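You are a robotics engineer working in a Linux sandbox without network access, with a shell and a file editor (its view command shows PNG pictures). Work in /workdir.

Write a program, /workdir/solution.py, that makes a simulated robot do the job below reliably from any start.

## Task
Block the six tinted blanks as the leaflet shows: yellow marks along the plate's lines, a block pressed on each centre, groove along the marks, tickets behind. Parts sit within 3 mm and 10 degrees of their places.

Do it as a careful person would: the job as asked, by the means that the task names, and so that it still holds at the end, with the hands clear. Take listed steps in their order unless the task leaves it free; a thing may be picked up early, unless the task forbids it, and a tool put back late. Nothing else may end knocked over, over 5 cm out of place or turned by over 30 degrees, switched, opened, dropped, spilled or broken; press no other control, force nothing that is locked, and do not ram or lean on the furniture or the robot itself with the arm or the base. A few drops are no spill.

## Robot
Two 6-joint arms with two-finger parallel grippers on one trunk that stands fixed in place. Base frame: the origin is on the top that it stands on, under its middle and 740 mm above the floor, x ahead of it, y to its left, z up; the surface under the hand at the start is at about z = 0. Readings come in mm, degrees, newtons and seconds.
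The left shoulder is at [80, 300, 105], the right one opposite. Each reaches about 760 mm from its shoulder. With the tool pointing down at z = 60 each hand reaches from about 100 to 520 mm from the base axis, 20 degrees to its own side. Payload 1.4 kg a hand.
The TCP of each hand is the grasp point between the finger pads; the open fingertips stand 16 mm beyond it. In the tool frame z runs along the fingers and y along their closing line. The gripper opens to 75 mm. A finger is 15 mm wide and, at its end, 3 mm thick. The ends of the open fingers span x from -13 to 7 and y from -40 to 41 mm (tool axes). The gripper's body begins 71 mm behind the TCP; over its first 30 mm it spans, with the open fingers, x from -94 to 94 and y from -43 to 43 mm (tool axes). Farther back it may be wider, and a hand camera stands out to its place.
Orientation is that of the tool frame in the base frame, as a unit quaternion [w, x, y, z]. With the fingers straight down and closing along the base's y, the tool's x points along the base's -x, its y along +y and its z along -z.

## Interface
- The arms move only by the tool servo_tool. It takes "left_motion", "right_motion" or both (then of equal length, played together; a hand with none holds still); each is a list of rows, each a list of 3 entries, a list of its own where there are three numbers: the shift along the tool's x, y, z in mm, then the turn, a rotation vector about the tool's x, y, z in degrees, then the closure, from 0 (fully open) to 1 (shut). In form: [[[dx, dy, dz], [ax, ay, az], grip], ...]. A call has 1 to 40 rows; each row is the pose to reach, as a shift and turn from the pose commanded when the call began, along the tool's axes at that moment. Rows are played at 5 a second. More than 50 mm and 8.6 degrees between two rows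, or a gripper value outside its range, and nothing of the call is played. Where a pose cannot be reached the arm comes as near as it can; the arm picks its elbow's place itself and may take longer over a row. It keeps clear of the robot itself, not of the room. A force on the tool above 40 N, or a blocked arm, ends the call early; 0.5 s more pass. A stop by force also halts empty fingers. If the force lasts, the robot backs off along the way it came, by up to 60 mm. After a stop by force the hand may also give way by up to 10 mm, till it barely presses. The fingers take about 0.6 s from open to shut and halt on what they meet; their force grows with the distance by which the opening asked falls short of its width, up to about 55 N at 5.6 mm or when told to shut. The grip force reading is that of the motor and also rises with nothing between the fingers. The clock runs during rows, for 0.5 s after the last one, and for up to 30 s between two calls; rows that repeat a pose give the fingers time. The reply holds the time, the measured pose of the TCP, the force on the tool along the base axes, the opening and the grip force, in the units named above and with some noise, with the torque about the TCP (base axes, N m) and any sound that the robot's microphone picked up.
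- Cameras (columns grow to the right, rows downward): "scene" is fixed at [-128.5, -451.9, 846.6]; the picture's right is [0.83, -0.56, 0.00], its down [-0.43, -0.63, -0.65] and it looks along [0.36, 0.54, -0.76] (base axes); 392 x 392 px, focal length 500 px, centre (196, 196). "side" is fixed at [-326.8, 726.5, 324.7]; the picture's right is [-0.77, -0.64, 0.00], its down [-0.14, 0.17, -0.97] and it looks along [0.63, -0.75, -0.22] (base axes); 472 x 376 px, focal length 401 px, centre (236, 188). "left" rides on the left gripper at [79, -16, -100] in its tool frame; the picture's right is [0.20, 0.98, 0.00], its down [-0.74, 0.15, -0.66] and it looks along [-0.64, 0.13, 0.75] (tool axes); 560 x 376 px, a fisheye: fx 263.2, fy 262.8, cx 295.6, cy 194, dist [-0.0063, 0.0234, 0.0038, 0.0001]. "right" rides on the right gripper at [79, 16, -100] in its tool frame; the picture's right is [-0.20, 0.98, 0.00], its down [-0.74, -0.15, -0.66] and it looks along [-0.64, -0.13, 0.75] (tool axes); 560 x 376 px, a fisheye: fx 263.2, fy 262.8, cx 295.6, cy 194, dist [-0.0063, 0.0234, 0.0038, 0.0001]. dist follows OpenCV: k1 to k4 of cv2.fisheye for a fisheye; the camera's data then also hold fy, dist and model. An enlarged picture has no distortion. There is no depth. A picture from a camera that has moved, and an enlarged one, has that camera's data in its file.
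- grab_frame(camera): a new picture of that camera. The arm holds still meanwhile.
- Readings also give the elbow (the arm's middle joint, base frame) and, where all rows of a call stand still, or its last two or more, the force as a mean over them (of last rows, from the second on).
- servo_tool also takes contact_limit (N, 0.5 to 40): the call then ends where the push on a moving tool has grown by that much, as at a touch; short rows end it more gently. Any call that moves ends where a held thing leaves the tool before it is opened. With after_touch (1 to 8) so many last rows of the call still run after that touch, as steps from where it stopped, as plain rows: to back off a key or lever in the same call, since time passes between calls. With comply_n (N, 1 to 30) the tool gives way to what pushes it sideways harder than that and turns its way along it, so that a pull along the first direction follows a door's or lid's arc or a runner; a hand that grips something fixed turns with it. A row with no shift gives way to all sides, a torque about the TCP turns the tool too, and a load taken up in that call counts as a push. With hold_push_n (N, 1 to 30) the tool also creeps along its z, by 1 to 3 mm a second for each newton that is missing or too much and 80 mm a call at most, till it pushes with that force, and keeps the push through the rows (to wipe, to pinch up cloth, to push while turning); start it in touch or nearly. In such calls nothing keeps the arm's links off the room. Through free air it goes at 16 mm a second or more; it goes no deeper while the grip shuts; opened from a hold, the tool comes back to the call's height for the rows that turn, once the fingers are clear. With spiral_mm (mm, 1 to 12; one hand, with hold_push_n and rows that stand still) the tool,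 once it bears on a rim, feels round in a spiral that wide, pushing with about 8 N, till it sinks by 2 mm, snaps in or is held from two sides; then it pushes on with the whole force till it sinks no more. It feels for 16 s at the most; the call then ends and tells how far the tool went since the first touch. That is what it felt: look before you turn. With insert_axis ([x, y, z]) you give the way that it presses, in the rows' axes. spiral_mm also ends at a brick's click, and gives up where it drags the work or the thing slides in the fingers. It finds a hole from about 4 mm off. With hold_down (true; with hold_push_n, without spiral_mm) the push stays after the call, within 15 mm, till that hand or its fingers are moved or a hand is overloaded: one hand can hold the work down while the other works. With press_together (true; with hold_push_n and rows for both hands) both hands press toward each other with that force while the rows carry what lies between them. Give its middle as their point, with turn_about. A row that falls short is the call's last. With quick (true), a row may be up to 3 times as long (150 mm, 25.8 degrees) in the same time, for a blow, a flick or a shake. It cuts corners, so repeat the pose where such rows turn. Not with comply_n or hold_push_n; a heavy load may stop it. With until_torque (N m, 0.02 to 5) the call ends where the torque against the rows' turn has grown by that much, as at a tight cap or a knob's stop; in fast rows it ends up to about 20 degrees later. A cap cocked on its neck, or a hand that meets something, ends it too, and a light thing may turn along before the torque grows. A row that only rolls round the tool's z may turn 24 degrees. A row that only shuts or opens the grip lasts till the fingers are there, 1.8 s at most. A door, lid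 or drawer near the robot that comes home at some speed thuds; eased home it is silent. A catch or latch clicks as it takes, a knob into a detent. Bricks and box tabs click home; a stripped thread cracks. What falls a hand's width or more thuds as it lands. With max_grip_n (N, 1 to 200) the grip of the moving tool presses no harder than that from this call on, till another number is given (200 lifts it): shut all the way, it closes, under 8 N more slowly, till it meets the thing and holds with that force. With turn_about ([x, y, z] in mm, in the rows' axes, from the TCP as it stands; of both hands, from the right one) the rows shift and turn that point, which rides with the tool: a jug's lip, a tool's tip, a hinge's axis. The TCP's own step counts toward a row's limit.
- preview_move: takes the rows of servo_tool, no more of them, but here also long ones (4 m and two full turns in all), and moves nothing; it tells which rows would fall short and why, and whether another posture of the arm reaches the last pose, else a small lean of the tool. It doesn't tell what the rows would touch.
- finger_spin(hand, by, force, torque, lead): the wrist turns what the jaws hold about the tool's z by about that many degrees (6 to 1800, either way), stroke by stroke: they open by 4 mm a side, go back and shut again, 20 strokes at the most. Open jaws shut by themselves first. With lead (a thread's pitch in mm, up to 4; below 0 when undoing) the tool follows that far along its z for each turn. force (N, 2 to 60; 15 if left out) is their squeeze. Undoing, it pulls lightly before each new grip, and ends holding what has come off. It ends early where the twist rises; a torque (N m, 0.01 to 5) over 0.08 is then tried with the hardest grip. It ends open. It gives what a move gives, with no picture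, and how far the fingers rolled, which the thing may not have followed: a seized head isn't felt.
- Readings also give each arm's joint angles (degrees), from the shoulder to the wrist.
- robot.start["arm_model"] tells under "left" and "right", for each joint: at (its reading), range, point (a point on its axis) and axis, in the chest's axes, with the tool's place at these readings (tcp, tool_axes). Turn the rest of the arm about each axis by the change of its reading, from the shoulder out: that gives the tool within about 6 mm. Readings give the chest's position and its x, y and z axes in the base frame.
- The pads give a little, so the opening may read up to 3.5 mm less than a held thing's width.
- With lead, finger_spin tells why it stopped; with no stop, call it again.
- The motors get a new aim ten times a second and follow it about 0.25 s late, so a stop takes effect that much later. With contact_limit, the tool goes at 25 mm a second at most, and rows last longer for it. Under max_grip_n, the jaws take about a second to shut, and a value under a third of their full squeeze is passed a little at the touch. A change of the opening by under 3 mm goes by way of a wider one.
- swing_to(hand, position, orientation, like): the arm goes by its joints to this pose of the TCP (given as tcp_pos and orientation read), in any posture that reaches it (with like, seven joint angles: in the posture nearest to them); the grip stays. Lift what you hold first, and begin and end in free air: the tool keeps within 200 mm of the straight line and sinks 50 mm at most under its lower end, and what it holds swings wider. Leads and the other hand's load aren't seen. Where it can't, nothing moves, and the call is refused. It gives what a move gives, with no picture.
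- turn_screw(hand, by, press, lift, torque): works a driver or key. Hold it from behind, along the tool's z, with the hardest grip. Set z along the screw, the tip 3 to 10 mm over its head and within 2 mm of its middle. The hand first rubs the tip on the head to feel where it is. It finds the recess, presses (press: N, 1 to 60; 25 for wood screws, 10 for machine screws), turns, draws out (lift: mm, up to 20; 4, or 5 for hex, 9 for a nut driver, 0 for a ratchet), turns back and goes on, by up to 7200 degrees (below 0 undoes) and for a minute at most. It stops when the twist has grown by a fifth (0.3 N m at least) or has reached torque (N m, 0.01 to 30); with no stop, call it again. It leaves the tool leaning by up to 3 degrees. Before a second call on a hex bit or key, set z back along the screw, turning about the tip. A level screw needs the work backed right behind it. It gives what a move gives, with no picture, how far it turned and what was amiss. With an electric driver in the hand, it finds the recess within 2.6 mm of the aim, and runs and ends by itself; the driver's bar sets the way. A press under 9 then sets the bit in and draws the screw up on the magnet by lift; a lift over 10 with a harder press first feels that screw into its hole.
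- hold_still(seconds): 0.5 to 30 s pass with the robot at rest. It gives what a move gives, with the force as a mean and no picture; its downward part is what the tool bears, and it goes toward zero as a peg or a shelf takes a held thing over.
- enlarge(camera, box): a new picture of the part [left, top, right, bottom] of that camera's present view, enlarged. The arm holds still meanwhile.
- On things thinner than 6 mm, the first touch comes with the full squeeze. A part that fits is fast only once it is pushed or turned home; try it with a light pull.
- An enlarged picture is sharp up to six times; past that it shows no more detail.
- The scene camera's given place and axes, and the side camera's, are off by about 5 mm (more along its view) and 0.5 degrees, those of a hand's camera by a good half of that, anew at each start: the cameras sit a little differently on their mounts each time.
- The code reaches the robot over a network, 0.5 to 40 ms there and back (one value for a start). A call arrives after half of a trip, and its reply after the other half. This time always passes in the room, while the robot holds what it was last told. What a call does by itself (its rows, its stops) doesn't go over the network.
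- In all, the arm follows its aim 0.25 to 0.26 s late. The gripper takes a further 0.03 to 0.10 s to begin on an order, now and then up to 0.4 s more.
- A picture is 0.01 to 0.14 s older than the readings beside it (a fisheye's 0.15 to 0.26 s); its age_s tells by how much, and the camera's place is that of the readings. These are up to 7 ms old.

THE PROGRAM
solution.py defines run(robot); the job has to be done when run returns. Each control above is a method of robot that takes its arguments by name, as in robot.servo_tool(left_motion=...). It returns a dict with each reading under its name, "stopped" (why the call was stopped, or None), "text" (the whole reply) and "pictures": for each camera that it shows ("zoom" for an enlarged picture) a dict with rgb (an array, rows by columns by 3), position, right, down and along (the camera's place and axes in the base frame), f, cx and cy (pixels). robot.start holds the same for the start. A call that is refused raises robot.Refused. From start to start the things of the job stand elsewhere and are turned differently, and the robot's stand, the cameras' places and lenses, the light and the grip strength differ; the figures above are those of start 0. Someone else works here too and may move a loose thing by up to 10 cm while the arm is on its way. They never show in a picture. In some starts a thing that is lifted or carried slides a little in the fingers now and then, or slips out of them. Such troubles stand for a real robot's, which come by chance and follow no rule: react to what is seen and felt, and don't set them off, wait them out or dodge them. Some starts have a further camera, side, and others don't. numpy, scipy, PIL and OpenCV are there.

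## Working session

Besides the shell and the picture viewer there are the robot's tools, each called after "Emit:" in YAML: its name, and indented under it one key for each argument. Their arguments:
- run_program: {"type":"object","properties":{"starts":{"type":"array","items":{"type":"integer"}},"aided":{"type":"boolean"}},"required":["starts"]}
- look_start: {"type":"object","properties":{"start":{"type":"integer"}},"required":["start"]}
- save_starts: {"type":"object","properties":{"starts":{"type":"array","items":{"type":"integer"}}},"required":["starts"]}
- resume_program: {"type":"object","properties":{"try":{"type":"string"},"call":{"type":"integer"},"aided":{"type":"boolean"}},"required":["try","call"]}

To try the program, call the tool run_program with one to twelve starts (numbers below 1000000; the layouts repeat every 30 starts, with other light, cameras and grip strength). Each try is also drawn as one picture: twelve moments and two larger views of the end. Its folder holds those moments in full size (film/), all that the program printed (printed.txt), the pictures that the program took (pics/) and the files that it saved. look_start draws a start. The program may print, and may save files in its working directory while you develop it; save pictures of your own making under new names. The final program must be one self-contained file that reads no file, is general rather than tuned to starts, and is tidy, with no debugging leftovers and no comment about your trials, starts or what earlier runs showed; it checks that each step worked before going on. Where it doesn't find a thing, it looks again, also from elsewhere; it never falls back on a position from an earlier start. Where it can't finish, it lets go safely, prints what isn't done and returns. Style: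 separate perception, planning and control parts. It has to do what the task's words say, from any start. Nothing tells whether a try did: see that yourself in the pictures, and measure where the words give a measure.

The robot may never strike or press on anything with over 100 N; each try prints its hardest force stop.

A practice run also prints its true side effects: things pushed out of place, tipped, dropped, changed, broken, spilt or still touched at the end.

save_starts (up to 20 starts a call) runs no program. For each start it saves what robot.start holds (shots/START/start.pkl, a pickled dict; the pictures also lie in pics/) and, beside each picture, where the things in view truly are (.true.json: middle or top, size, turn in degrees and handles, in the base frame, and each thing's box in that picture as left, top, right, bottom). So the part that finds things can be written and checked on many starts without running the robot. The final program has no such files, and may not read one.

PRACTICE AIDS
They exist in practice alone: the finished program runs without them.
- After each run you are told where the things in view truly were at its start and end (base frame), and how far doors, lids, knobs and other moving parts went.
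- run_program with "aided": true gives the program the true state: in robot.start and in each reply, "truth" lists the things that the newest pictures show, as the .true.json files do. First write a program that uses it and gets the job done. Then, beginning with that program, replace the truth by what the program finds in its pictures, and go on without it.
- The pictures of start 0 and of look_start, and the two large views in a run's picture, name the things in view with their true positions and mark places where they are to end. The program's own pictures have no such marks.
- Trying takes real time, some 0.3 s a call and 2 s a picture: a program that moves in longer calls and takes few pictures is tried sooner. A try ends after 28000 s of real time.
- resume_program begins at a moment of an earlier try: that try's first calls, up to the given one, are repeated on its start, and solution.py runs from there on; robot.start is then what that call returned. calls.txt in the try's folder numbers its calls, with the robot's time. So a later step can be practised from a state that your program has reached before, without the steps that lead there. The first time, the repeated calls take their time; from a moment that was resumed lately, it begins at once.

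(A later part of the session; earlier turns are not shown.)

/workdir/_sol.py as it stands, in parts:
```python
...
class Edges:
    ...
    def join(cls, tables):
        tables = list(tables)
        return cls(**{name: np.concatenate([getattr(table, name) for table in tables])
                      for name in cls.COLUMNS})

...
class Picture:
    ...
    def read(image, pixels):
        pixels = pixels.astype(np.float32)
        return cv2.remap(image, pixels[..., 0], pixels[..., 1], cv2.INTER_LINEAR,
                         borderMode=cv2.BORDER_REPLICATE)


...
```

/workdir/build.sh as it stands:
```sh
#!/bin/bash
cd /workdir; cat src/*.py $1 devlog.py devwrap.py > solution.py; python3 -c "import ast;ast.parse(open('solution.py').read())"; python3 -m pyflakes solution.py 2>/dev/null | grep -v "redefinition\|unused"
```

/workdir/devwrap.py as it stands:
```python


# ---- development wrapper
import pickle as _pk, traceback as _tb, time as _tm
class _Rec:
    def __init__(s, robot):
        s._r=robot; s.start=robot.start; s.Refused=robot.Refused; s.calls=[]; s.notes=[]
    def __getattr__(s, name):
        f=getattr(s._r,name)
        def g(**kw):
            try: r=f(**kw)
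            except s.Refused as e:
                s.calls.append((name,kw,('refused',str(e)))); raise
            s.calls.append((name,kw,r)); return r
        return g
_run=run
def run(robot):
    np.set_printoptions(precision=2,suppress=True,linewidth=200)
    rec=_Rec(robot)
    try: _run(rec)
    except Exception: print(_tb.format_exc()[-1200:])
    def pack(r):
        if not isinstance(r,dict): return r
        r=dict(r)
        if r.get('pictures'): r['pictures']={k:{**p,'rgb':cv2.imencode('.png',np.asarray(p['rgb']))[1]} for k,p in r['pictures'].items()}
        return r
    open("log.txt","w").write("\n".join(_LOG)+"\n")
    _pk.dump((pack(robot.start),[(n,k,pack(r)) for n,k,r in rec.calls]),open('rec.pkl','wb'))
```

```bash
cd /workdir && cat > lint.py <<'E'
import ast,symtable,builtins,glob,re
src=''.join(open(f).read() for f in sorted(glob.glob('/workdir/src/*.py')))
top=symtable.symtable(src,'s','exec');defined={s.get_name() for s in top.get_symbols() if s.is_assigned() or s.is_imported() or s.is_namespace()}
used=set()
def walk(t):
    for s in t.get_symbols():
        if s.is_referenced() and (s.is_global() or t is top):
            used.add(s.get_name())
            if s.get_name() not in defined and not hasattr(builtins,s.get_name()): print('undefined',s.get_name(),'in',t.get_name())
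        if t.get_type()=='function' and s.is_local() and not s.is_referenced() and not s.is_parameter() and s.get_name()!='_' and not any(s.get_name() in c.get_identifiers() for c in t.get_children()): print('unused local',s.get_name(),t.get_name())
    for c in t.get_children(): walk(c)
walk(top)
tree=ast.parse(src)
attrs={n.attr for n in ast.walk(tree) if isinstance(n,ast.Attribute)}
names={n.id for n in ast.walk(tree) if isinstance(n,ast.Name) and isinstance(n.ctx,ast.Load)}
print('unused globals',[n for n in defined-names-{'run'} if not n.startswith('.')],end=' ')
print('unused methods',[f.name for c in ast.walk(tree) if isinstance(c,ast.ClassDef) for f in c.body if isinstance(f,ast.FunctionDef) and f.name not in attrs and not f.name.startswith('__')])
own={f.name for c in ast.walk(tree) if isinstance(c,ast.ClassDef) for f in c.body if isinstance(f,ast.FunctionDef)}|{n.attr for n in ast.walk(tree) if isinstance(n,ast.Attribute) and isinstance(n.ctx,ast.Store)}|{n.id for n in ast.walk(tree) if isinstance(n,ast.Name) and isinstance(n.ctx,ast.Store)}
for n in ast.walk(tree):
    if isinstance(n,ast.Attribute) and isinstance(n.value,(ast.Name,ast.Attribute)):
        o=n.value.id if isinstance(n.value,ast.Name) else n.value.attr
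        if o in('self','arm','scene','eyes','handler','part','place','plan','view','job','how') and n.attr not in own and n.attr!='__dict__': print('unknown attr',o,n.attr,n.lineno)
E
sed -i 's/; python3 -m pyflakes.*/; python3 lint.py/' build.sh; ./build.sh
```

```text
unused local dome blank_model
unused local s block_model
unused local levels hand_solids
unused local side hand_solids
unused local offsets _search
unused local pose solids
unused local pixels anchor
unused local view align
unused local sideways raised
unused local heading viewpoint
unused local sight viewpoint
unused local to_tool aim
unused local colour leaflet_steps
unused local x leaflet_steps
unused local row leaflet_steps
unused local pose occupants
unused local room occupants
unused local plan next_move
unused globals ['tilt_of'] unused methods []
unknown attr self faces 302
unknown attr self inward 297
unknown attr self faces 297
```

Emit:
run_program:
  starts: [2]

```text
start 2: the program ran to its end; ended at 638 s after 643 calls; force stops 0; side effects: none; picture: runs/018_start2/film.png
truly, at the start (base frame, mm): tinted blank middle [259.0, 359.0, 24.0], turned -48.0 degrees; edging block middle [234.0, 434.0, 16.0], turned -83.0 degrees; tinted blank middle [359.0, -35.0, 24.0], turned -143.0 degrees; edging block middle [170.0, -102.0, 16.0], turned -93.0 degrees; job ticket middle [436.0, 448.0, 33.0], turned -83.0 degrees; tinted blank middle [189.0, -26.0, 24.0], turned -13.0 degrees; edging block middle [279.0, 440.0, 16.0], turned -83.0 degrees; tinted blank middle [343.0, 371.0, 24.0], turned -108.0 degrees; edging block middle [215.0, -104.0, 16.0], turned -93.0 degrees; job ticket middle [471.0, 453.0, 33.0], turned -83.0 degrees; tinted blank middle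 [428.0, 382.0, 24.0], turned -23.0 degrees; edging block middle [324.0, 446.0, 16.0], turned -83.0 degrees; tinted blank middle [274.0, -31.0, 24.0], turned -73.0 degrees; edging block middle [260.0, -107.0, 16.0], turned -93.0 degrees; job ticket middle [367.0, 439.0, 33.0], turned -83.0 degrees; left frame hinge middle [366.0, -316.0, 42.0], turned to 0.0 degrees (shut 0.0, open 80.0)
truly, at the end (base frame, mm): tinted blank middle [392.0, 265.0, 26.0], turned -90.0 degrees; edging block middle [313.0, 265.0, 36.0], turned -90.0 degrees; tinted blank middle [312.0, 265.0, 26.0], turned -90.0 degrees; edging block middle [391.0, 264.0, 36.0], turned -90.0 degrees; job ticket middle [453.0, 266.0, 35.0], turned -90.0 degrees; tinted blank middle [313.0, 186.0, 26.0], turned 90.0 degrees; edging block middle [313.0, 185.0, 36.0], turned -90.0 degrees; tinted blank middle [392.0, 185.0, 26.0], turned -90.0 degrees; edging block middle [391.0, 185.0, 36.0], turned 90.0 degrees; job ticket middle [453.0, 186.0, 35.0], turned -90.0 degrees; tinted blank middle [392.0, 106.0, 26.0], turned -91.0 degrees; edging block middle [311.0, 105.0, 36.0], turned -90.0 degrees; tinted blank middle [312.0, 105.0, 26.0], turned -90.0 degrees; edging block middle [391.0, 106.0, 36.0], turned 88.0 degrees; job ticket middle [453.0, 106.0, 35.0], turned -90.0 degrees; left frame hinge middle [366.0, -316.0, 42.0], turned to 0.0 degrees (shut 0.0, open 80.0)
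truly, parts that move: left frame hinge turns from 0 (shut) to 80 (open) degrees: 0 at the start, 0 to 0 on the way, 0 at the end; teal right temple turns from 0 (shut) to 89 (open) degrees: 0 at the start, 0 to 0 on the way, 0 at the end; right frame hinge turns from 0 (shut) to 80 (open) degrees: 0 at the start, 0 to 0 on the way, 0 at the end
```

```bash
cd /workdir; grep -v "^  id" runs/018_start2/log.txt | cut -c1-150 | awk '/^PICK/{n++} n<3 || (n>6&&n<9) || n>11'; grep "AT\[" runs/018_start2/log.txt | sed 's/.*AT//' | tr '\n' ' '
```

```text
cal left True [-4.0 -3.6 1.2 0.1 -0.1 0.1] 0.99
anchor #5 plate True al 0.83 [340 180 3] [353.4 193.7 2.3]
anchor #7 right board True al 0.78 [273 -19 0] [279.7 -25.5 -2.6]
anchor #21 left board True al 0.80 [349 380 9] [348.9 376.4 7.5]
PICK #34 green blank left lean 0 cost 0.8 [434 387 20] sag [0.1 0.0 0.2 -0.0 -0.0 -0.0] fr [0.2 0.7 0.6 0.6 0.4 0.4]
   #37 al 0.82 blank 0.80 hand[-0.6 -0.7 26.2 -0.5 0.2 0.9]
   #40 al 0.83 blank 0.70 hand[-2.8 -1.7 -1.7 -0.6 0.3 -0.3]
    nudge 3x [-3.0 0.6 -0.2] -> [-0.4 -0.4 -0.1]
   #46 al 0.85 blank 0.67 hand[-0.8 0.4 -2.8 -0.4 -0.5 -0.3]
    nudge 1x [-0.2 -0.9 -0.2] -> [-0.2 -0.5 -0.3]
   #50 al 0.86 blank 0.67 hand[-0.8 -0.5 -2.1 -0.0 -0.4 -0.4]
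    nudge 0x [-0.6 -0.0 -0.2] -> [-0.6 -0.0 -0.2]
   #53 al 0.85 blank 0.67 hand[-0.8 -0.5 -2.1 -0.0 -0.5 -0.4]
    nudge 0x [-0.6 -0.0 -0.2] -> [-0.6 -0.0 -0.2]
   #58 al 0.77 blank 0.92 w53.6 held[-1.7 0.2 5.0]
   #61 al 0.91 blank 0.77 miss[-2.0 1.3 30.4 -0.2 -0.3 -0.0] F[-2 1 1]
   #64 al 0.94 blank 0.83 miss[-1.8 2.3 11.7 -0.5 0.4 -0.5] F[2 -1 0]
    nudge 8x [-2.5 3.0 0.3] -> [-0.0 0.5 0.3]
   #74 al 0.93 blank 0.77 miss[-0.1 -1.7 10.3 -1.5 -0.2 -0.3] F[1 -0 -1]
   #77 al 0.92 blank 0.79 miss[0.8 0.1 -0.5 -0.2 -0.9 -0.3] F[-2 1 1]
   #81 al 0.92 blank 0.81 AT[0.4 0.7 -1.2]
PICK #81 brown blank left lean 0 cost 0.8 [196 -20 20] sag [0.0 -0.1 0.1 -0.0 0.0 -0.0] fr [0.2 0.7 0.7 0.7 0.4 0.4]
   #84 al 0.79 blank 0.67 hand[-0.6 3.5 23.9 -0.2 0.4 0.0]
   #88 al 0.77 blank 0.62 hand[-0.5 -0.5 2.1 0.1 -0.1 0.1]
    nudge 3x [-0.3 0.7 0.0] -> [-0.4 -0.5 0.0]
   #94 al 0.79 blank 0.67 hand[-0.2 0.6 0.3 -0.5 -0.1 0.1]
   #98 al 0.77 blank 0.88 w53.8 held[-1.3 -0.1 7.7]
   #102 al 0.92 blank 0.79 miss[2.3 5.3 28.9 0.3 -0.5 0.1] F[1 -1 1]
   #105 al 0.94 blank 0.71 miss[-0.0 -1.7 13.0 -1.6 0.7 -0.2] F[0 -0 2]
    nudge 3x [-0.9 -0.4 0.1] -> [0.3 0.1 0.1]
   #110 al 0.93 blank 0.65 miss[-0.3 -3.0 13.2 -1.9 0.9 -0.2] F[-1 0 -0]
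   #113 al 0.92 blank 0.62 miss[1.1 0.7 -0.3 1.2 -0.3 -0.2] F[-3 1 2]
   #117 al 0.93 blank 0.72 AT[0.3 0.1 -0.1]
PICK #236 red block left lean 0 cost 0.8 [240 441 9] sag [0.0 -0.2 0.2 -0.1 0.0 -0.1] fr [0.2 0.8 0.5 0.7 0.4 0.3]
   #240 al 0.93 block 0.93 hand[0.9 -0.4 25.0 0.4 0.1 -0.7]
   #243 al 0.83 block 0.99 hand[-0.6 -0.5 -1.3 0.5 -0.1 0.2]
   #247 al 0.93 block 0.98 w13.6 held[0.3 0.0 9.8]
   #250 al 0.80 block 0.91 miss[3.6 -1.5 31.5 -0.1 -0.2 0.1] F[0 1 1]
   #253 al 0.88 block 0.93 miss[-2.7 -2.6 10.0 -2.2 0.4 0.1] F[4 -0 0]
    nudge 2x [-0.5 1.9 0.2] -> [0.0 -0.4 0.3]
   #257 al 0.88 block 0.98 miss[-0.4 -3.3 10.0 -2.5 -0.6 -0.5] F[1 0 1]
  #259 push 24 [2.0 -0.3 23.4]
   #264 al 0.84 block 0.74 AT[-0.2 -0.9 -0.3]
PICK #264 red block left lean 0 cost 0.8 [284 447 9] sag [0.2 -0.3 0.3 -0.2 0.0 0.1] fr [0.2 0.8 0.6 0.8 0.4 0.4]
   #267 al 0.88 block 0.97 hand[-4.2 -1.1 22.8 0.5 0.1 -1.7]
   #271 al 0.87 block 0.97 hand[-1.7 -0.4 -0.1 -0.1 0.1 -0.3]
   #275 al 0.87 block 0.95 w13.6 held[-0.2 -0.0 11.0]
   #278 al 0.83 block 1.00 miss[-0.6 -1.0 31.6 -0.0 -0.4 0.5] F[0 1 1]
   #281 al 0.83 block 1.00 miss[-2.2 -2.3 10.4 -1.9 1.3 -0.1] F[0 -1 1]
    nudge 2x [0.1 1.1 0.3] -> [0.1 0.1 0.3]
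   #285 al 0.81 block 1.00 miss[-1.5 -2.8 10.7 -2.1 1.2 -0.4] F[1 -0 -0]
  #287 push 24 [1.9 -1.0 22.5]
   #292 al 0.85 block 0.77 AT[-0.5 -0.6 -1.7]
PICK #408 blue block left lean 0 cost 0.8 [265 -101 9] sag [0.0 -0.3 0.4 -0.4 0.0 -0.0] fr [0.2 0.8 0.4 0.6 0.4 0.3]
   #412 al 0.68 block 0.97 hand[-0.5 0.8 24.4 0.2 -0.2 4.0]
   #415 al 0.62 block 1.00 hand[-0.1 0.4 1.1 -0.1 0.2 0.4]
   #419 al 0.61 block 0.96 w13.6 held[-0.4 -0.2 11.8]
   #423 al 0.89 block 0.87 miss[-3.0 0.6 27.8 -0.5 0.2 -0.1] F[4 -2 2]
   #426 al 0.88 block 0.80 miss[-2.2 2.0 7.1 0.6 -0.5 0.1] F[4 -2 1]
    nudge 2x [-1.1 -3.0 -0.4] -> [-0.2 0.3 0.1]
   #430 al 0.88 block 0.93 miss[0.3 0.7 6.9 0.9 -1.7 -0.3] F[0 0 -0]
  #432 push 24 [-0.0 0.2 21.8]
   #437 al 0.88 block 0.79 AT[0.2 -2.2 1.0]
PICK #437 grey ticket left lean 0 cost 0.0 [441 456 8] sag [0.0 -0.3 0.5 -0.4 0.0 -0.0] fr [0.2 0.8 0.3 0.6 0.4 0.4]
   #441 al 0.75 ticket 0.89 hand[0.7 -5.8 27.2 -0.3 -0.2 0.1]
   #445 al 0.72 ticket 0.92 hand[-2.6 -0.8 0.5 0.1 -0.1 -0.2]
    nudge 1x [-2.7 0.1 -0.1] -> [-0.1 0.4 -0.1]
   #448 al 0.71 ticket 0.93 hand[0.5 -0.2 0.4 -0.6 0.0 -0.2]
   #452 al 0.75 ticket 0.94 w0.2 held[-0.7 0.2 7.5]
   #455 al 0.89 ticket 0.96 miss[-2.1 1.4 32.4 0.2 -0.3 0.4] F[4 -0 1]
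   #458 al 0.90 ticket 0.97 miss[2.2 1.8 23.2 1.3 -2.2 -0.5] F[4 -1 0]
    nudge 8x [-0.1 1.6 0.3] -> [-1.2 0.3 -0.0]
   #468 al 0.92 ticket 0.90 miss[-0.1 -0.0 23.1 0.7 -0.9 0.0] F[-1 0 1]
    nudge 1x [-1.7 -0.1 -0.0] -> [-0.2 0.1 -0.0]
   #471 al 0.95 ticket 0.98 miss[0.7 2.2 23.0 1.4 -1.8 0.1] F[0 0 -0]
   #474 al 0.95 ticket 0.97 miss[0.2 0.0 12.1 -0.0 -1.4 0.0] F[-2 0 2]
   #477 al 0.98 ticket 0.93 miss[-1.1 0.1 0.7 0.1 0.0 0.0] F[-1 -0 1]
   #481 al 0.94 ticket 0.74 d[-1.6 0.7 -0.1 2.7 -0.1 -0.2] AT[-2.7 0.8 -0.1]
PICK #481 grey ticket left lean 0 cost 0.0 [459 275 10] sag [-0.1 -0.3 0.2 -0.2 0.0 -0.1] fr [0.2 0.8 0.5 0.6 0.4 0.4]
   #484 al 0.92 ticket 0.77 hand[-1.2 -1.8 27.5 0.1 -0.2 0.2]
   #487 al 0.95 ticket 0.76 hand[-0.3 -2.5 1.3 0.2 -0.2 0.2]
    nudge 1x [-0.3 2.5 0.1] -> [-0.3 0.3 0.1]
   #491 al 0.94 ticket 0.74 hand[0.4 -0.2 2.2 -0.1 0.7 0.2]
    nudge 0x [-0.0 0.1 0.1] -> [-0.0 0.1 0.1]
   #494 al 0.94 ticket 0.74 hand[0.4 -0.5 2.1 -0.1 0.7 0.2]
    nudge 0x [0.0 0.4 0.1] -> [0.0 0.4 0.1]
   #497 al 0.99 ticket 0.82 hand[0.7 -0.8 1.8 0.0 0.8 0.2]
    nudge 0x [0.4 0.6 0.1] -> [0.4 0.6 0.1]
   #502 al 0.97 ticket 0.91 d[1.7 -0.4 -0.4 0.6 -0.7 0.1] w0.4 held[-1.8 -0.8 9.4]
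   #505 al 0.96 ticket 0.88 miss[-0.7 -0.2 32.4 -0.9 1.9 0.2] F[-5 1 -1]
   #508 al 0.92 ticket 0.90 miss[0.8 0.5 23.6 1.1 -1.4 -0.2] F[4 -1 2]
    nudge 8x [-1.4 0.5 0.1] -> [-0.6 0.2 0.1]
   #518 al 0.92 ticket 0.98 miss[1.7 1.7 24.9 1.7 -2.4 -0.2] F[1 -1 0]
    nudge 2x [-0.3 1.1 0.1] -> [-0.1 0.1 0.1]
   #522 al 0.93 ticket 0.95 miss[0.5 2.5 24.8 1.9 -2.5 -0.2] F[-1 -0 0]
   #525 al 0.93 ticket 0.94 miss[-0.1 0.0 10.3 -0.1 -1.8 -0.4] F[-2 0 1]
   #528 al 0.98 ticket 0.93 miss[-0.8 0.3 0.2 0.3 -0.5 0.1] F[1 0 2]
   #532 al 0.96 ticket 0.76 AT[0.6 -0.3 0.3]
PICK #532 brown ticket left lean 0 cost 0.0 [475 460 8] sag [-0.1 -0.3 0.1 -0.2 -0.0 -0.1] fr [0.2 0.8 0.6 0.7 0.4 0.4]
   #535 al 0.73 ticket 0.74 hand[1.0 0.2 25.9 -0.2 0.0 0.4]
   #538 al 0.75 ticket 0.88 hand[0.2 -0.4 1.1 0.1 -0.1 -0.5]
   #542 al 0.74 ticket 0.95 w0.4 held[-1.4 0.5 7.2]
   #545 al 0.80 ticket 0.97 miss[-2.4 0.1 33.4 0.2 -0.2 0.6] F[3 -2 1]
   #548 al 0.81 ticket 0.76 miss[2.2 -0.5 22.3 1.1 -2.3 -0.5] F[4 -2 1]
    nudge 1x [-1.6 1.9 0.3] -> [-0.1 -0.1 -0.2]
   #551 al 0.79 ticket 0.86 miss[-0.6 0.5 22.3 0.9 -0.9 0.1] F[0 -0 -1]
    nudge 5x [-1.1 -0.6 -0.1] -> [0.2 0.2 -0.1]
   #558 al 0.81 ticket 0.94 miss[1.5 2.3 22.8 1.6 -2.1 0.4] F[1 -1 0]
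    nudge 3x [1.0 0.4 -0.3] -> [0.1 -0.1 0.1]
   #563 al 0.81 ticket 0.93 miss[1.2 2.0 23.7 1.5 -2.1 -0.3] F[1 -0 -1]
   #566 al 0.79 ticket 0.90 miss[0.4 0.1 7.6 -0.6 -1.2 -0.4] F[-3 1 -0]
   #569 al 0.84 ticket 0.96 miss[-0.6 0.9 -0.0 -0.0 -0.4 -0.1] F[2 -0 2]
   #573 al 0.83 ticket 0.74 AT[-1.6 1.4 -0.1]
PICK #573 green ticket left lean 10 cost 0.5 [371 447 8] sag [-0.0 -0.3 0.3 -0.4 -0.1 -0.1] fr [0.2 0.8 0.5 0.6 0.4 0.4]
   #576 al 0.82 ticket 0.74 hand[-0.0 0.6 23.5 0.5 0.1 0.5]
   #579 al 0.78 ticket 0.90 hand[-2.6 -1.8 -1.1 0.2 0.1 -0.4]
    nudge 2x [-2.5 0.7 -0.2] -> [0.5 -0.1 -0.1]
   #583 al 0.80 ticket 0.57 hand[0.6 0.7 -0.8 -0.5 0.9 -0.1]
   #587 al 0.82 ticket 0.91 w0.4 held[-2.5 0.2 7.8]
   #590 al 0.73 ticket 0.70 miss[-0.2 -0.4 27.2 -0.1 -0.5 -0.1] F[5 -3 2]
   #593 al 0.74 ticket 0.93 miss[1.4 1.1 23.3 0.8 -3.0 0.2] F[7 -4 1]
    nudge 7x [0.1 0.6 -0.1] -> [0.2 -0.1 -0.2]
   #602 al 0.73 ticket 0.90 miss[0.5 1.8 23.8 1.0 -2.9 0.4] F[-0 1 0]
   #605 al 0.73 ticket 0.76 miss[0.0 0.2 12.9 -0.2 -2.3 0.3] F[-0 -1 2]
   #608 al 0.80 ticket 0.90 miss[0.7 2.2 29.7 0.2 -2.7 0.2] F[-2 2 -2]
   #611 al 0.74 ticket 0.90 miss[0.0 2.0 23.1 0.9 -2.5 0.1] F[6 -3 2]
    nudge 8x [0.2 -0.7 -0.1] -> [2.2 0.4 -0.2]
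   #621 al 0.73 ticket 0.90 miss[3.1 3.0 22.7 1.2 -3.0 -0.0] F[-3 1 -1]
    nudge 8x [2.1 1.1 -0.0] -> [0.3 0.3 0.0]
   #631 al 0.75 ticket 0.94 miss[0.9 1.5 23.0 0.9 -2.7 -0.0] F[-2 2 -2]
   #634 al 0.70 ticket 0.85 miss[0.7 -0.1 10.5 -0.3 -2.0 -0.1] F[0 1 1]
   #637 al 0.71 ticket 0.89 miss[0.6 0.4 0.5 0.1 -0.6 0.0] F[-1 2 0]
   #641 al 0.77 ticket 0.95 AT[0.3 0.5 0.0]
[0.4 0.7 -1.2] [0.3 0.1 -0.1] [0.1 1.5 -0.0] [-0.1 1.0 0.2] [-0.6 0.4 -0.2] [-0.1 0.6 -0.3] [-0.2 -0.9 -0.3] [-0.5 -0.6 -1.7] [1.3 1.1 0.2] [-0.2 0.2 0.4] [0.1 -0.9 2.4] [0.2 -2.2 1.0] [-2.7 0.8 -0.1] [0.6 -0.3 0.3] [-1.6 1.4 -0.1] [0.3 0.5 0.0] 
```

```bash
cd /workdir && ls && wc -l src/*.py && cat build.sh && cat src/10_geometry.py src/20_edges.py
```

```text
_sol.py
ba.py
ba2.pkl
ba2.py
ba3.pkl
ba3.py
ba4.py
build.sh
cam.py
camlib.py
dev.py
devlog.py
devwrap.py
find1.py
g1.py
g2.py
g3.py
h1.py
h2.py
j1.py
j2.py
j3.py
j4.py
j5.py
j6.py
kin.py
kinlib.py
lint.py
mont.py
pics
plates.pkl
plot.py
q1.py
q2.py
q3.py
q4.py
q5.py
q6.py
reach.py
rp.py
runs
shots
show.py
smoke.py
solution.py
src
start0
t1.py
t2.py
t3.py
t4.py
t5.py
t6.py
t7.py
t8.py
tab.py
v
views.pkl
x1.py
x2.py
x3.py
xlib.py
  219 src/10_geometry.py
   84 src/20_edges.py
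  148 src/22_models.py
  193 src/30_trace.py
  207 src/32_scene.py
  141 src/34_spot.py
  154 src/36_eyes.py
  143 src/40_plan.py
  155 src/50_control.py
  139 src/60_handle.py
  169 src/70_job.py
 1752 total
#!/bin/bash
cd /workdir; cat src/*.py $1 devlog.py devwrap.py > solution.py; python3 -c "import ast;ast.parse(open('solution.py').read())"; python3 lint.py
"""Block six tinted lens blanks on the blocking plate, as the leaflet shows.

The arms' readings are off by millimetres and degrees, so every grasp and every placing is
steered by the hand camera: edge models of the plate, the boards, the parts and the fingers are
traced in each picture. Lengths are in mm, angles in degrees, poses are 4 x 4 matrices.
"""
import itertools
from dataclasses import dataclass, field
from functools import lru_cache

import cv2
import numpy as np
from scipy import ndimage
from scipy.optimize import linear_sum_assignment
from scipy.spatial import ConvexHull
from scipy.spatial.transform import Rotation


class Setback(Exception):
    """A step did not work; the job decides whether to try it again."""


# ======================================================================================
# Geometry
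# ======================================================================================

X, Y, Z = np.eye(3)


def shift(x=0.0, y=0.0, z=0.0):
    pose = np.eye(4)
    pose[:3, 3] = x, y, z
    return pose


def twist(vector):
    """The pose with the shift vector[:3] and the rotation vector vector[3:]."""
    pose = shift(*vector[:3])
    pose[:3, :3] = cv2.Rodrigues(np.radians(np.asarray(vector[3:6], float)))[0]
    return pose


def untwist(pose):
    return np.r_[pose[:3, 3], Rotation.from_matrix(pose[:3, :3]).as_rotvec(degrees=True)]


def turn(axis, degrees):
    return twist(np.r_[0, 0, 0, axis * degrees])


def flat(x, y, yaw, z=0.0):
    return shift(x, y, z) @ turn(Z, yaw)


def inverse(pose):
    return np.linalg.inv(pose)


def carry(pose, points):
    return np.asarray(points, float) @ pose[:3, :3].T + pose[:3, 3]


def unit(vectors):
    vectors = np.asarray(vectors, float)
    return vectors / np.maximum(np.linalg.norm(vectors, axis=-1, keepdims=True), 1e-9)


def wrap(degrees, period=360.0):
    return (degrees + period / 2) % period - period / 2


def yaw_of(pose):
    return np.degrees(np.arctan2(pose[1, 0], pose[0, 0]))


def tilt_of(pose):
    return np.degrees(np.arccos(np.clip(pose[2, 2], -1, 1)))


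def distance(a, b):
    """How far apart two poses are, seen from above."""
    return float(np.linalg.norm(a[:2, 3] - b[:2, 3]))


@dataclass
class Solid:
    """A convex body, kept as its bounding planes and as points along its edges."""

    planes: np.ndarray
    wire: np.ndarray

    @classmethod
    def hull(cls, corners):
        corners = np.array(corners, float)
        planes = np.unique(ConvexHull(corners).equations.round(4), axis=0)
        touching = (np.abs(corners @ planes[:, :3].T + planes[:, 3]) < 0.05).astype(int)
        pairs = corners[np.argwhere(np.triu(touching @ touching.T >= 2, 1))]
        wire = [np.linspace(a, b, 2 + int(np.linalg.norm(b - a) / 6)) for a, b in pairs]
        return cls(planes, np.unique(np.concatenate(wire), axis=0))

    @classmethod
    def box(cls, xs, ys, zs):
        return cls.hull(list(itertools.product(xs, ys, zs)))

    @classmethod
    def drum(cls, x, y, radii, zs, sides=16):
        """An upright cylinder; radii is one number or the two half axes of an oval."""
        angles = np.arange(sides) * 2 * np.pi / sides
        ring = np.c_[np.cos(angles), np.sin(angles)] * radii + [x, y]
        return cls.hull([(*point, z) for point in ring for z in zs])

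    def at(self, pose):
        return Solid(self.planes @ inverse(pose), carry(pose, self.wire))

    def clearance(self, points):
        """A lower bound of each point's distance from the body; negative inside."""
        return (points @ self.planes[:, :3].T + self.planes[:, 3]).max(axis=-1)

    def gap(self, other):
        return min(self.clearance(other.wire).min(), other.clearance(self.wire).min())

    def hides(self, eye, points, margin):
        """Whether the body, grown by the margin, lies between the eye and each point."""
        start = self.planes[:, :3] @ eye + self.planes[:, 3] - margin
        slope = (points - eye) @ self.planes[:, :3].T
        slope = np.where(np.abs(slope) < 1e-9, 1e-9, slope)
        crossing = -start / slope
        enters = np.where(slope < 0, crossing, 0.0).max(axis=-1)
        leaves = np.where(slope > 0, crossing, 1.0).min(axis=-1)
        return enters < np.minimum(leaves, 1.0)


class Kinematics:
    """Forward and inverse kinematics of one arm, for many postures at a time."""

    JOINTS = [0, 1, 3, 4, 5, 6]
    SHOULDER, ELBOW, WRIST, ROLL = 1, 2, [3, 4, 5], 5

    def __init__(self, start, side):
        model = start["arm_model"][side]
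        chest = np.eye(4)
        chest[:3, :3] = np.array(start["chest axes"]).T
        chest[:3, 3] = start["chest position"]
        self.rest = np.array(model["at"])[self.JOINTS]
        self.limits = np.array(model["range"])[self.JOINTS]
        self.points = carry(chest, model["point"])[self.JOINTS]
        self.axes = unit(np.array(model["axis"])[self.JOINTS] @ chest[:3, :3].T)
        tool = shift(*model["tcp"])
        tool[:3, :3] = Rotation.from_matrix(np.array(model["tool_axes"]).T).as_matrix()
        self.tool = chest @ tool
        self.base = self.points[0]

    def _links(self, joints):
        """The motion of each link away from the rest posture."""
        angles = np.radians(joints - self.rest)
        motion, links = np.eye(4), []
        for k, (point, axis) in enumerate(zip(self.points, self.axes)):
            cross = np.cross(np.eye(3), axis)
            angle = angles[..., k, None, None]
            spin = np.eye(3) + np.sin(angle) * cross + (1 - np.cos(angle)) * (cross @ cross)
            step = np.zeros(spin.shape[:-2] + (4, 4))
            step[..., :3, :3], step[..., :3, 3], step[..., 3, 3] = spin, point - spin @ point, 1
            motion = motion @ step
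            links.append(motion)
        return links

    def forward(self, joints):
        return self._links(np.asarray(joints, float))[-1] @ self.tool

    def _rates(self, links, points):
        """For each joint, the velocity of a point of the hand and the hand's spin, per radian."""
        rates = []
        for link, point, axis in zip(links, self.points, self.axes):
            direction = link[..., :3, :3] @ axis
            pivot = link[..., :3, :3] @ point + link[..., :3, 3]
            rates.append(np.concatenate([np.cross(direction, points - pivot), direction], axis=-1))
        return np.stack(rates, axis=-2)

    def rates(self, joints, point):
        return self._rates(self._links(joints), point)

    def azimuth(self, point):
        offset = np.asarray(point)[..., :2] - self.base[:2]
        return np.degrees(np.arctan2(offset[..., 1], offset[..., 0]))

    def _seed(self, poses):
        heading = self.azimuth(poses[:, :3, 3] - 150 * poses[:, :3, 2])
        facing = np.degrees(np.arctan2(-poses[:, 0, 1], poses[:, 1, 1]))
        joints = np.tile(self.rest, (len(poses), 1))
        joints[:, 0] = heading * np.sign(self.axes[0, 2])
        joints[:, self.ROLL] = wrap(facing - heading) * np.sign(self.axes[self.ROLL, 2])
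        return joints

    def solve(self, poses, offsets=0.0, seed=None):
        """Joint readings for a stack of poses, and how far each stays from the joints' ends.

        That margin is negative for a pose out of reach.
        """
        poses = np.reshape(poses, (-1, 4, 4))
        joints = self._seed(poses) if seed is None else np.tile(seed, (len(poses), 1))
        lever = 200.0
        for _ in range(25):
            links = self._links(joints)
            tool = links[-1] @ self.tool
            spin = Rotation.from_matrix(poses[:, :3, :3] @ tool[:, :3, :3].transpose(0, 2, 1))
            error = np.c_[poses[:, :3, 3] - tool[:, :3, 3], lever * spin.as_rotvec()]
            miss = np.linalg.norm(error, axis=1)
            if miss.max() < 0.01:
                break
            rates = self._rates(links, tool[:, :3, 3]) * np.repeat([1, lever], 3)
            normal = rates @ rates.transpose(0, 2, 1) + 4.0 * np.eye(6)
            step = np.degrees(np.linalg.solve(normal, rates @ error[..., None])[..., 0])
            joints = joints + step * np.minimum(1, 25 / (np.abs(step).max(axis=1) + 1e-9))[:, None]
            joints[:, self.ELBOW] = np.clip(joints[:, self.ELBOW], *self.limits[self.ELBOW])
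        joints = joints - offsets
        joints[:, self.ROLL] = wrap(joints[:, self.ROLL])
        room = np.minimum(joints - self.limits[:, 0], self.limits[:, 1] - joints)
        room[:, self.ELBOW] /= 4
        return joints, np.where(miss < 0.3, room.min(axis=1), -miss)


# ======================================================================================
# Models: the edges that a camera can trace on each thing, and the room that it fills
# ======================================================================================

LIGHT, YELLOW, RED, BLUE = range(4)      # picture channels
HIGHER, LOWER, EITHER = 1, -1, 0         # the channel inside an edge, against outside


class Edges:
    """Sample points along edges, as a table with one row for each point.

    tangent runs along the edge and inward points to the thing's side of it. With a width, the
    edge is a stripe. With faces, the normals on its two sides, it counts only as a silhouette.
    """

    COLUMNS = ("point", "tangent", "inward", "faces", "channel", "sign", "width")

    def __init__(self, **columns):
        self.__dict__.update(columns)

    @classmethod
    def sample(cls, points, tangent, inward, sign, channel=LIGHT, width=0.0, faces=(0, 0)):
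        count = len(points)
        rows = lambda value: np.broadcast_to(value, (count, 3)).astype(float)
        return cls(point=rows(points), tangent=unit(rows(tangent)), inward=unit(rows(inward)),
                   faces=np.stack([rows(face) for face in faces], axis=1),
                   channel=np.full(count, channel), sign=np.full(count, sign),
                   width=np.full(count, float(width)))

    @classmethod
    def line(cls, a, b, spacing, inward, sign, **looks):
        a, b = np.array(a, float), np.array(b, float)
        count = max(1, round(np.linalg.norm(b - a) / spacing))
        share = (np.arange(count)[:, None] + 0.5) / count
        return cls.sample(a + share * (b - a), b - a, inward, sign, **looks)

    @classmethod
    def stripe(cls, a, b, spacing, width, sign=LOWER, **looks):
        across = np.cross(np.subtract(b, a), Z)
        return cls.line(a, b, spacing, across, sign, width=width, **looks)

    @classmethod
    def rectangle(cls, xs, ys, z, spacing, sign, **looks):
        corners = [np.array([xs[i], ys[j], z], float) for i, j in ((0, 0), (1, 0), (1, 1), (0, 1))]
        return cls.join(cls.line(a, b, spacing, np.cross(Z, b - a), sign, **looks)
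                        for a, b in zip(corners, corners[1:] + corners[:1]))

    @classmethod
    def rim(cls, centre, radii, count, sign, end=None, **looks):
        """A level circle or oval. With end (Z or -Z) it is that end of a drum, in silhouette."""
        angles = (np.arange(count) + 0.5) * 2 * np.pi / count
        radii = np.r_[np.broadcast_to(radii, 2), 0]
        spokes = np.c_[np.cos(angles), np.sin(angles), np.zeros(count)]
        tangent = np.cross(Z, spokes) * radii
        outward = unit(np.cross(tangent, Z))
        if end is None:
            return cls.sample(spokes * radii + centre, tangent, -outward, sign, **looks)
        return cls.sample(spokes * radii + centre, tangent, -outward - end, sign,
                          faces=(outward, end), **looks)

    @classmethod
    def join(cls, tables):
        tables = list(tables)
        return cls(**{name: np.concatenate([getattr(table, name) for table in tables])
                      for name in cls.COLUMNS})

    def __len__(self):
        return len(self.point)

    def __getitem__(self, rows):
        return Edges(**{name: getattr(self, name)[rows] for name in self.COLUMNS})

    def at(self, pose):
        spin = pose[:3, :3].T
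        return Edges(point=carry(pose, self.point), tangent=self.tangent @ spin,
                     inward=self.inward @ spin, faces=self.faces @ spin,
                     channel=self.channel, sign=self.sign, width=self.width)

    def facing(self, eye):
        """Which rows can show from there, by the faces on their two sides."""
        toward = np.einsum("nkj,nj->nk", self.faces, eye - self.point)
        return toward.prod(axis=1) <= 0
```

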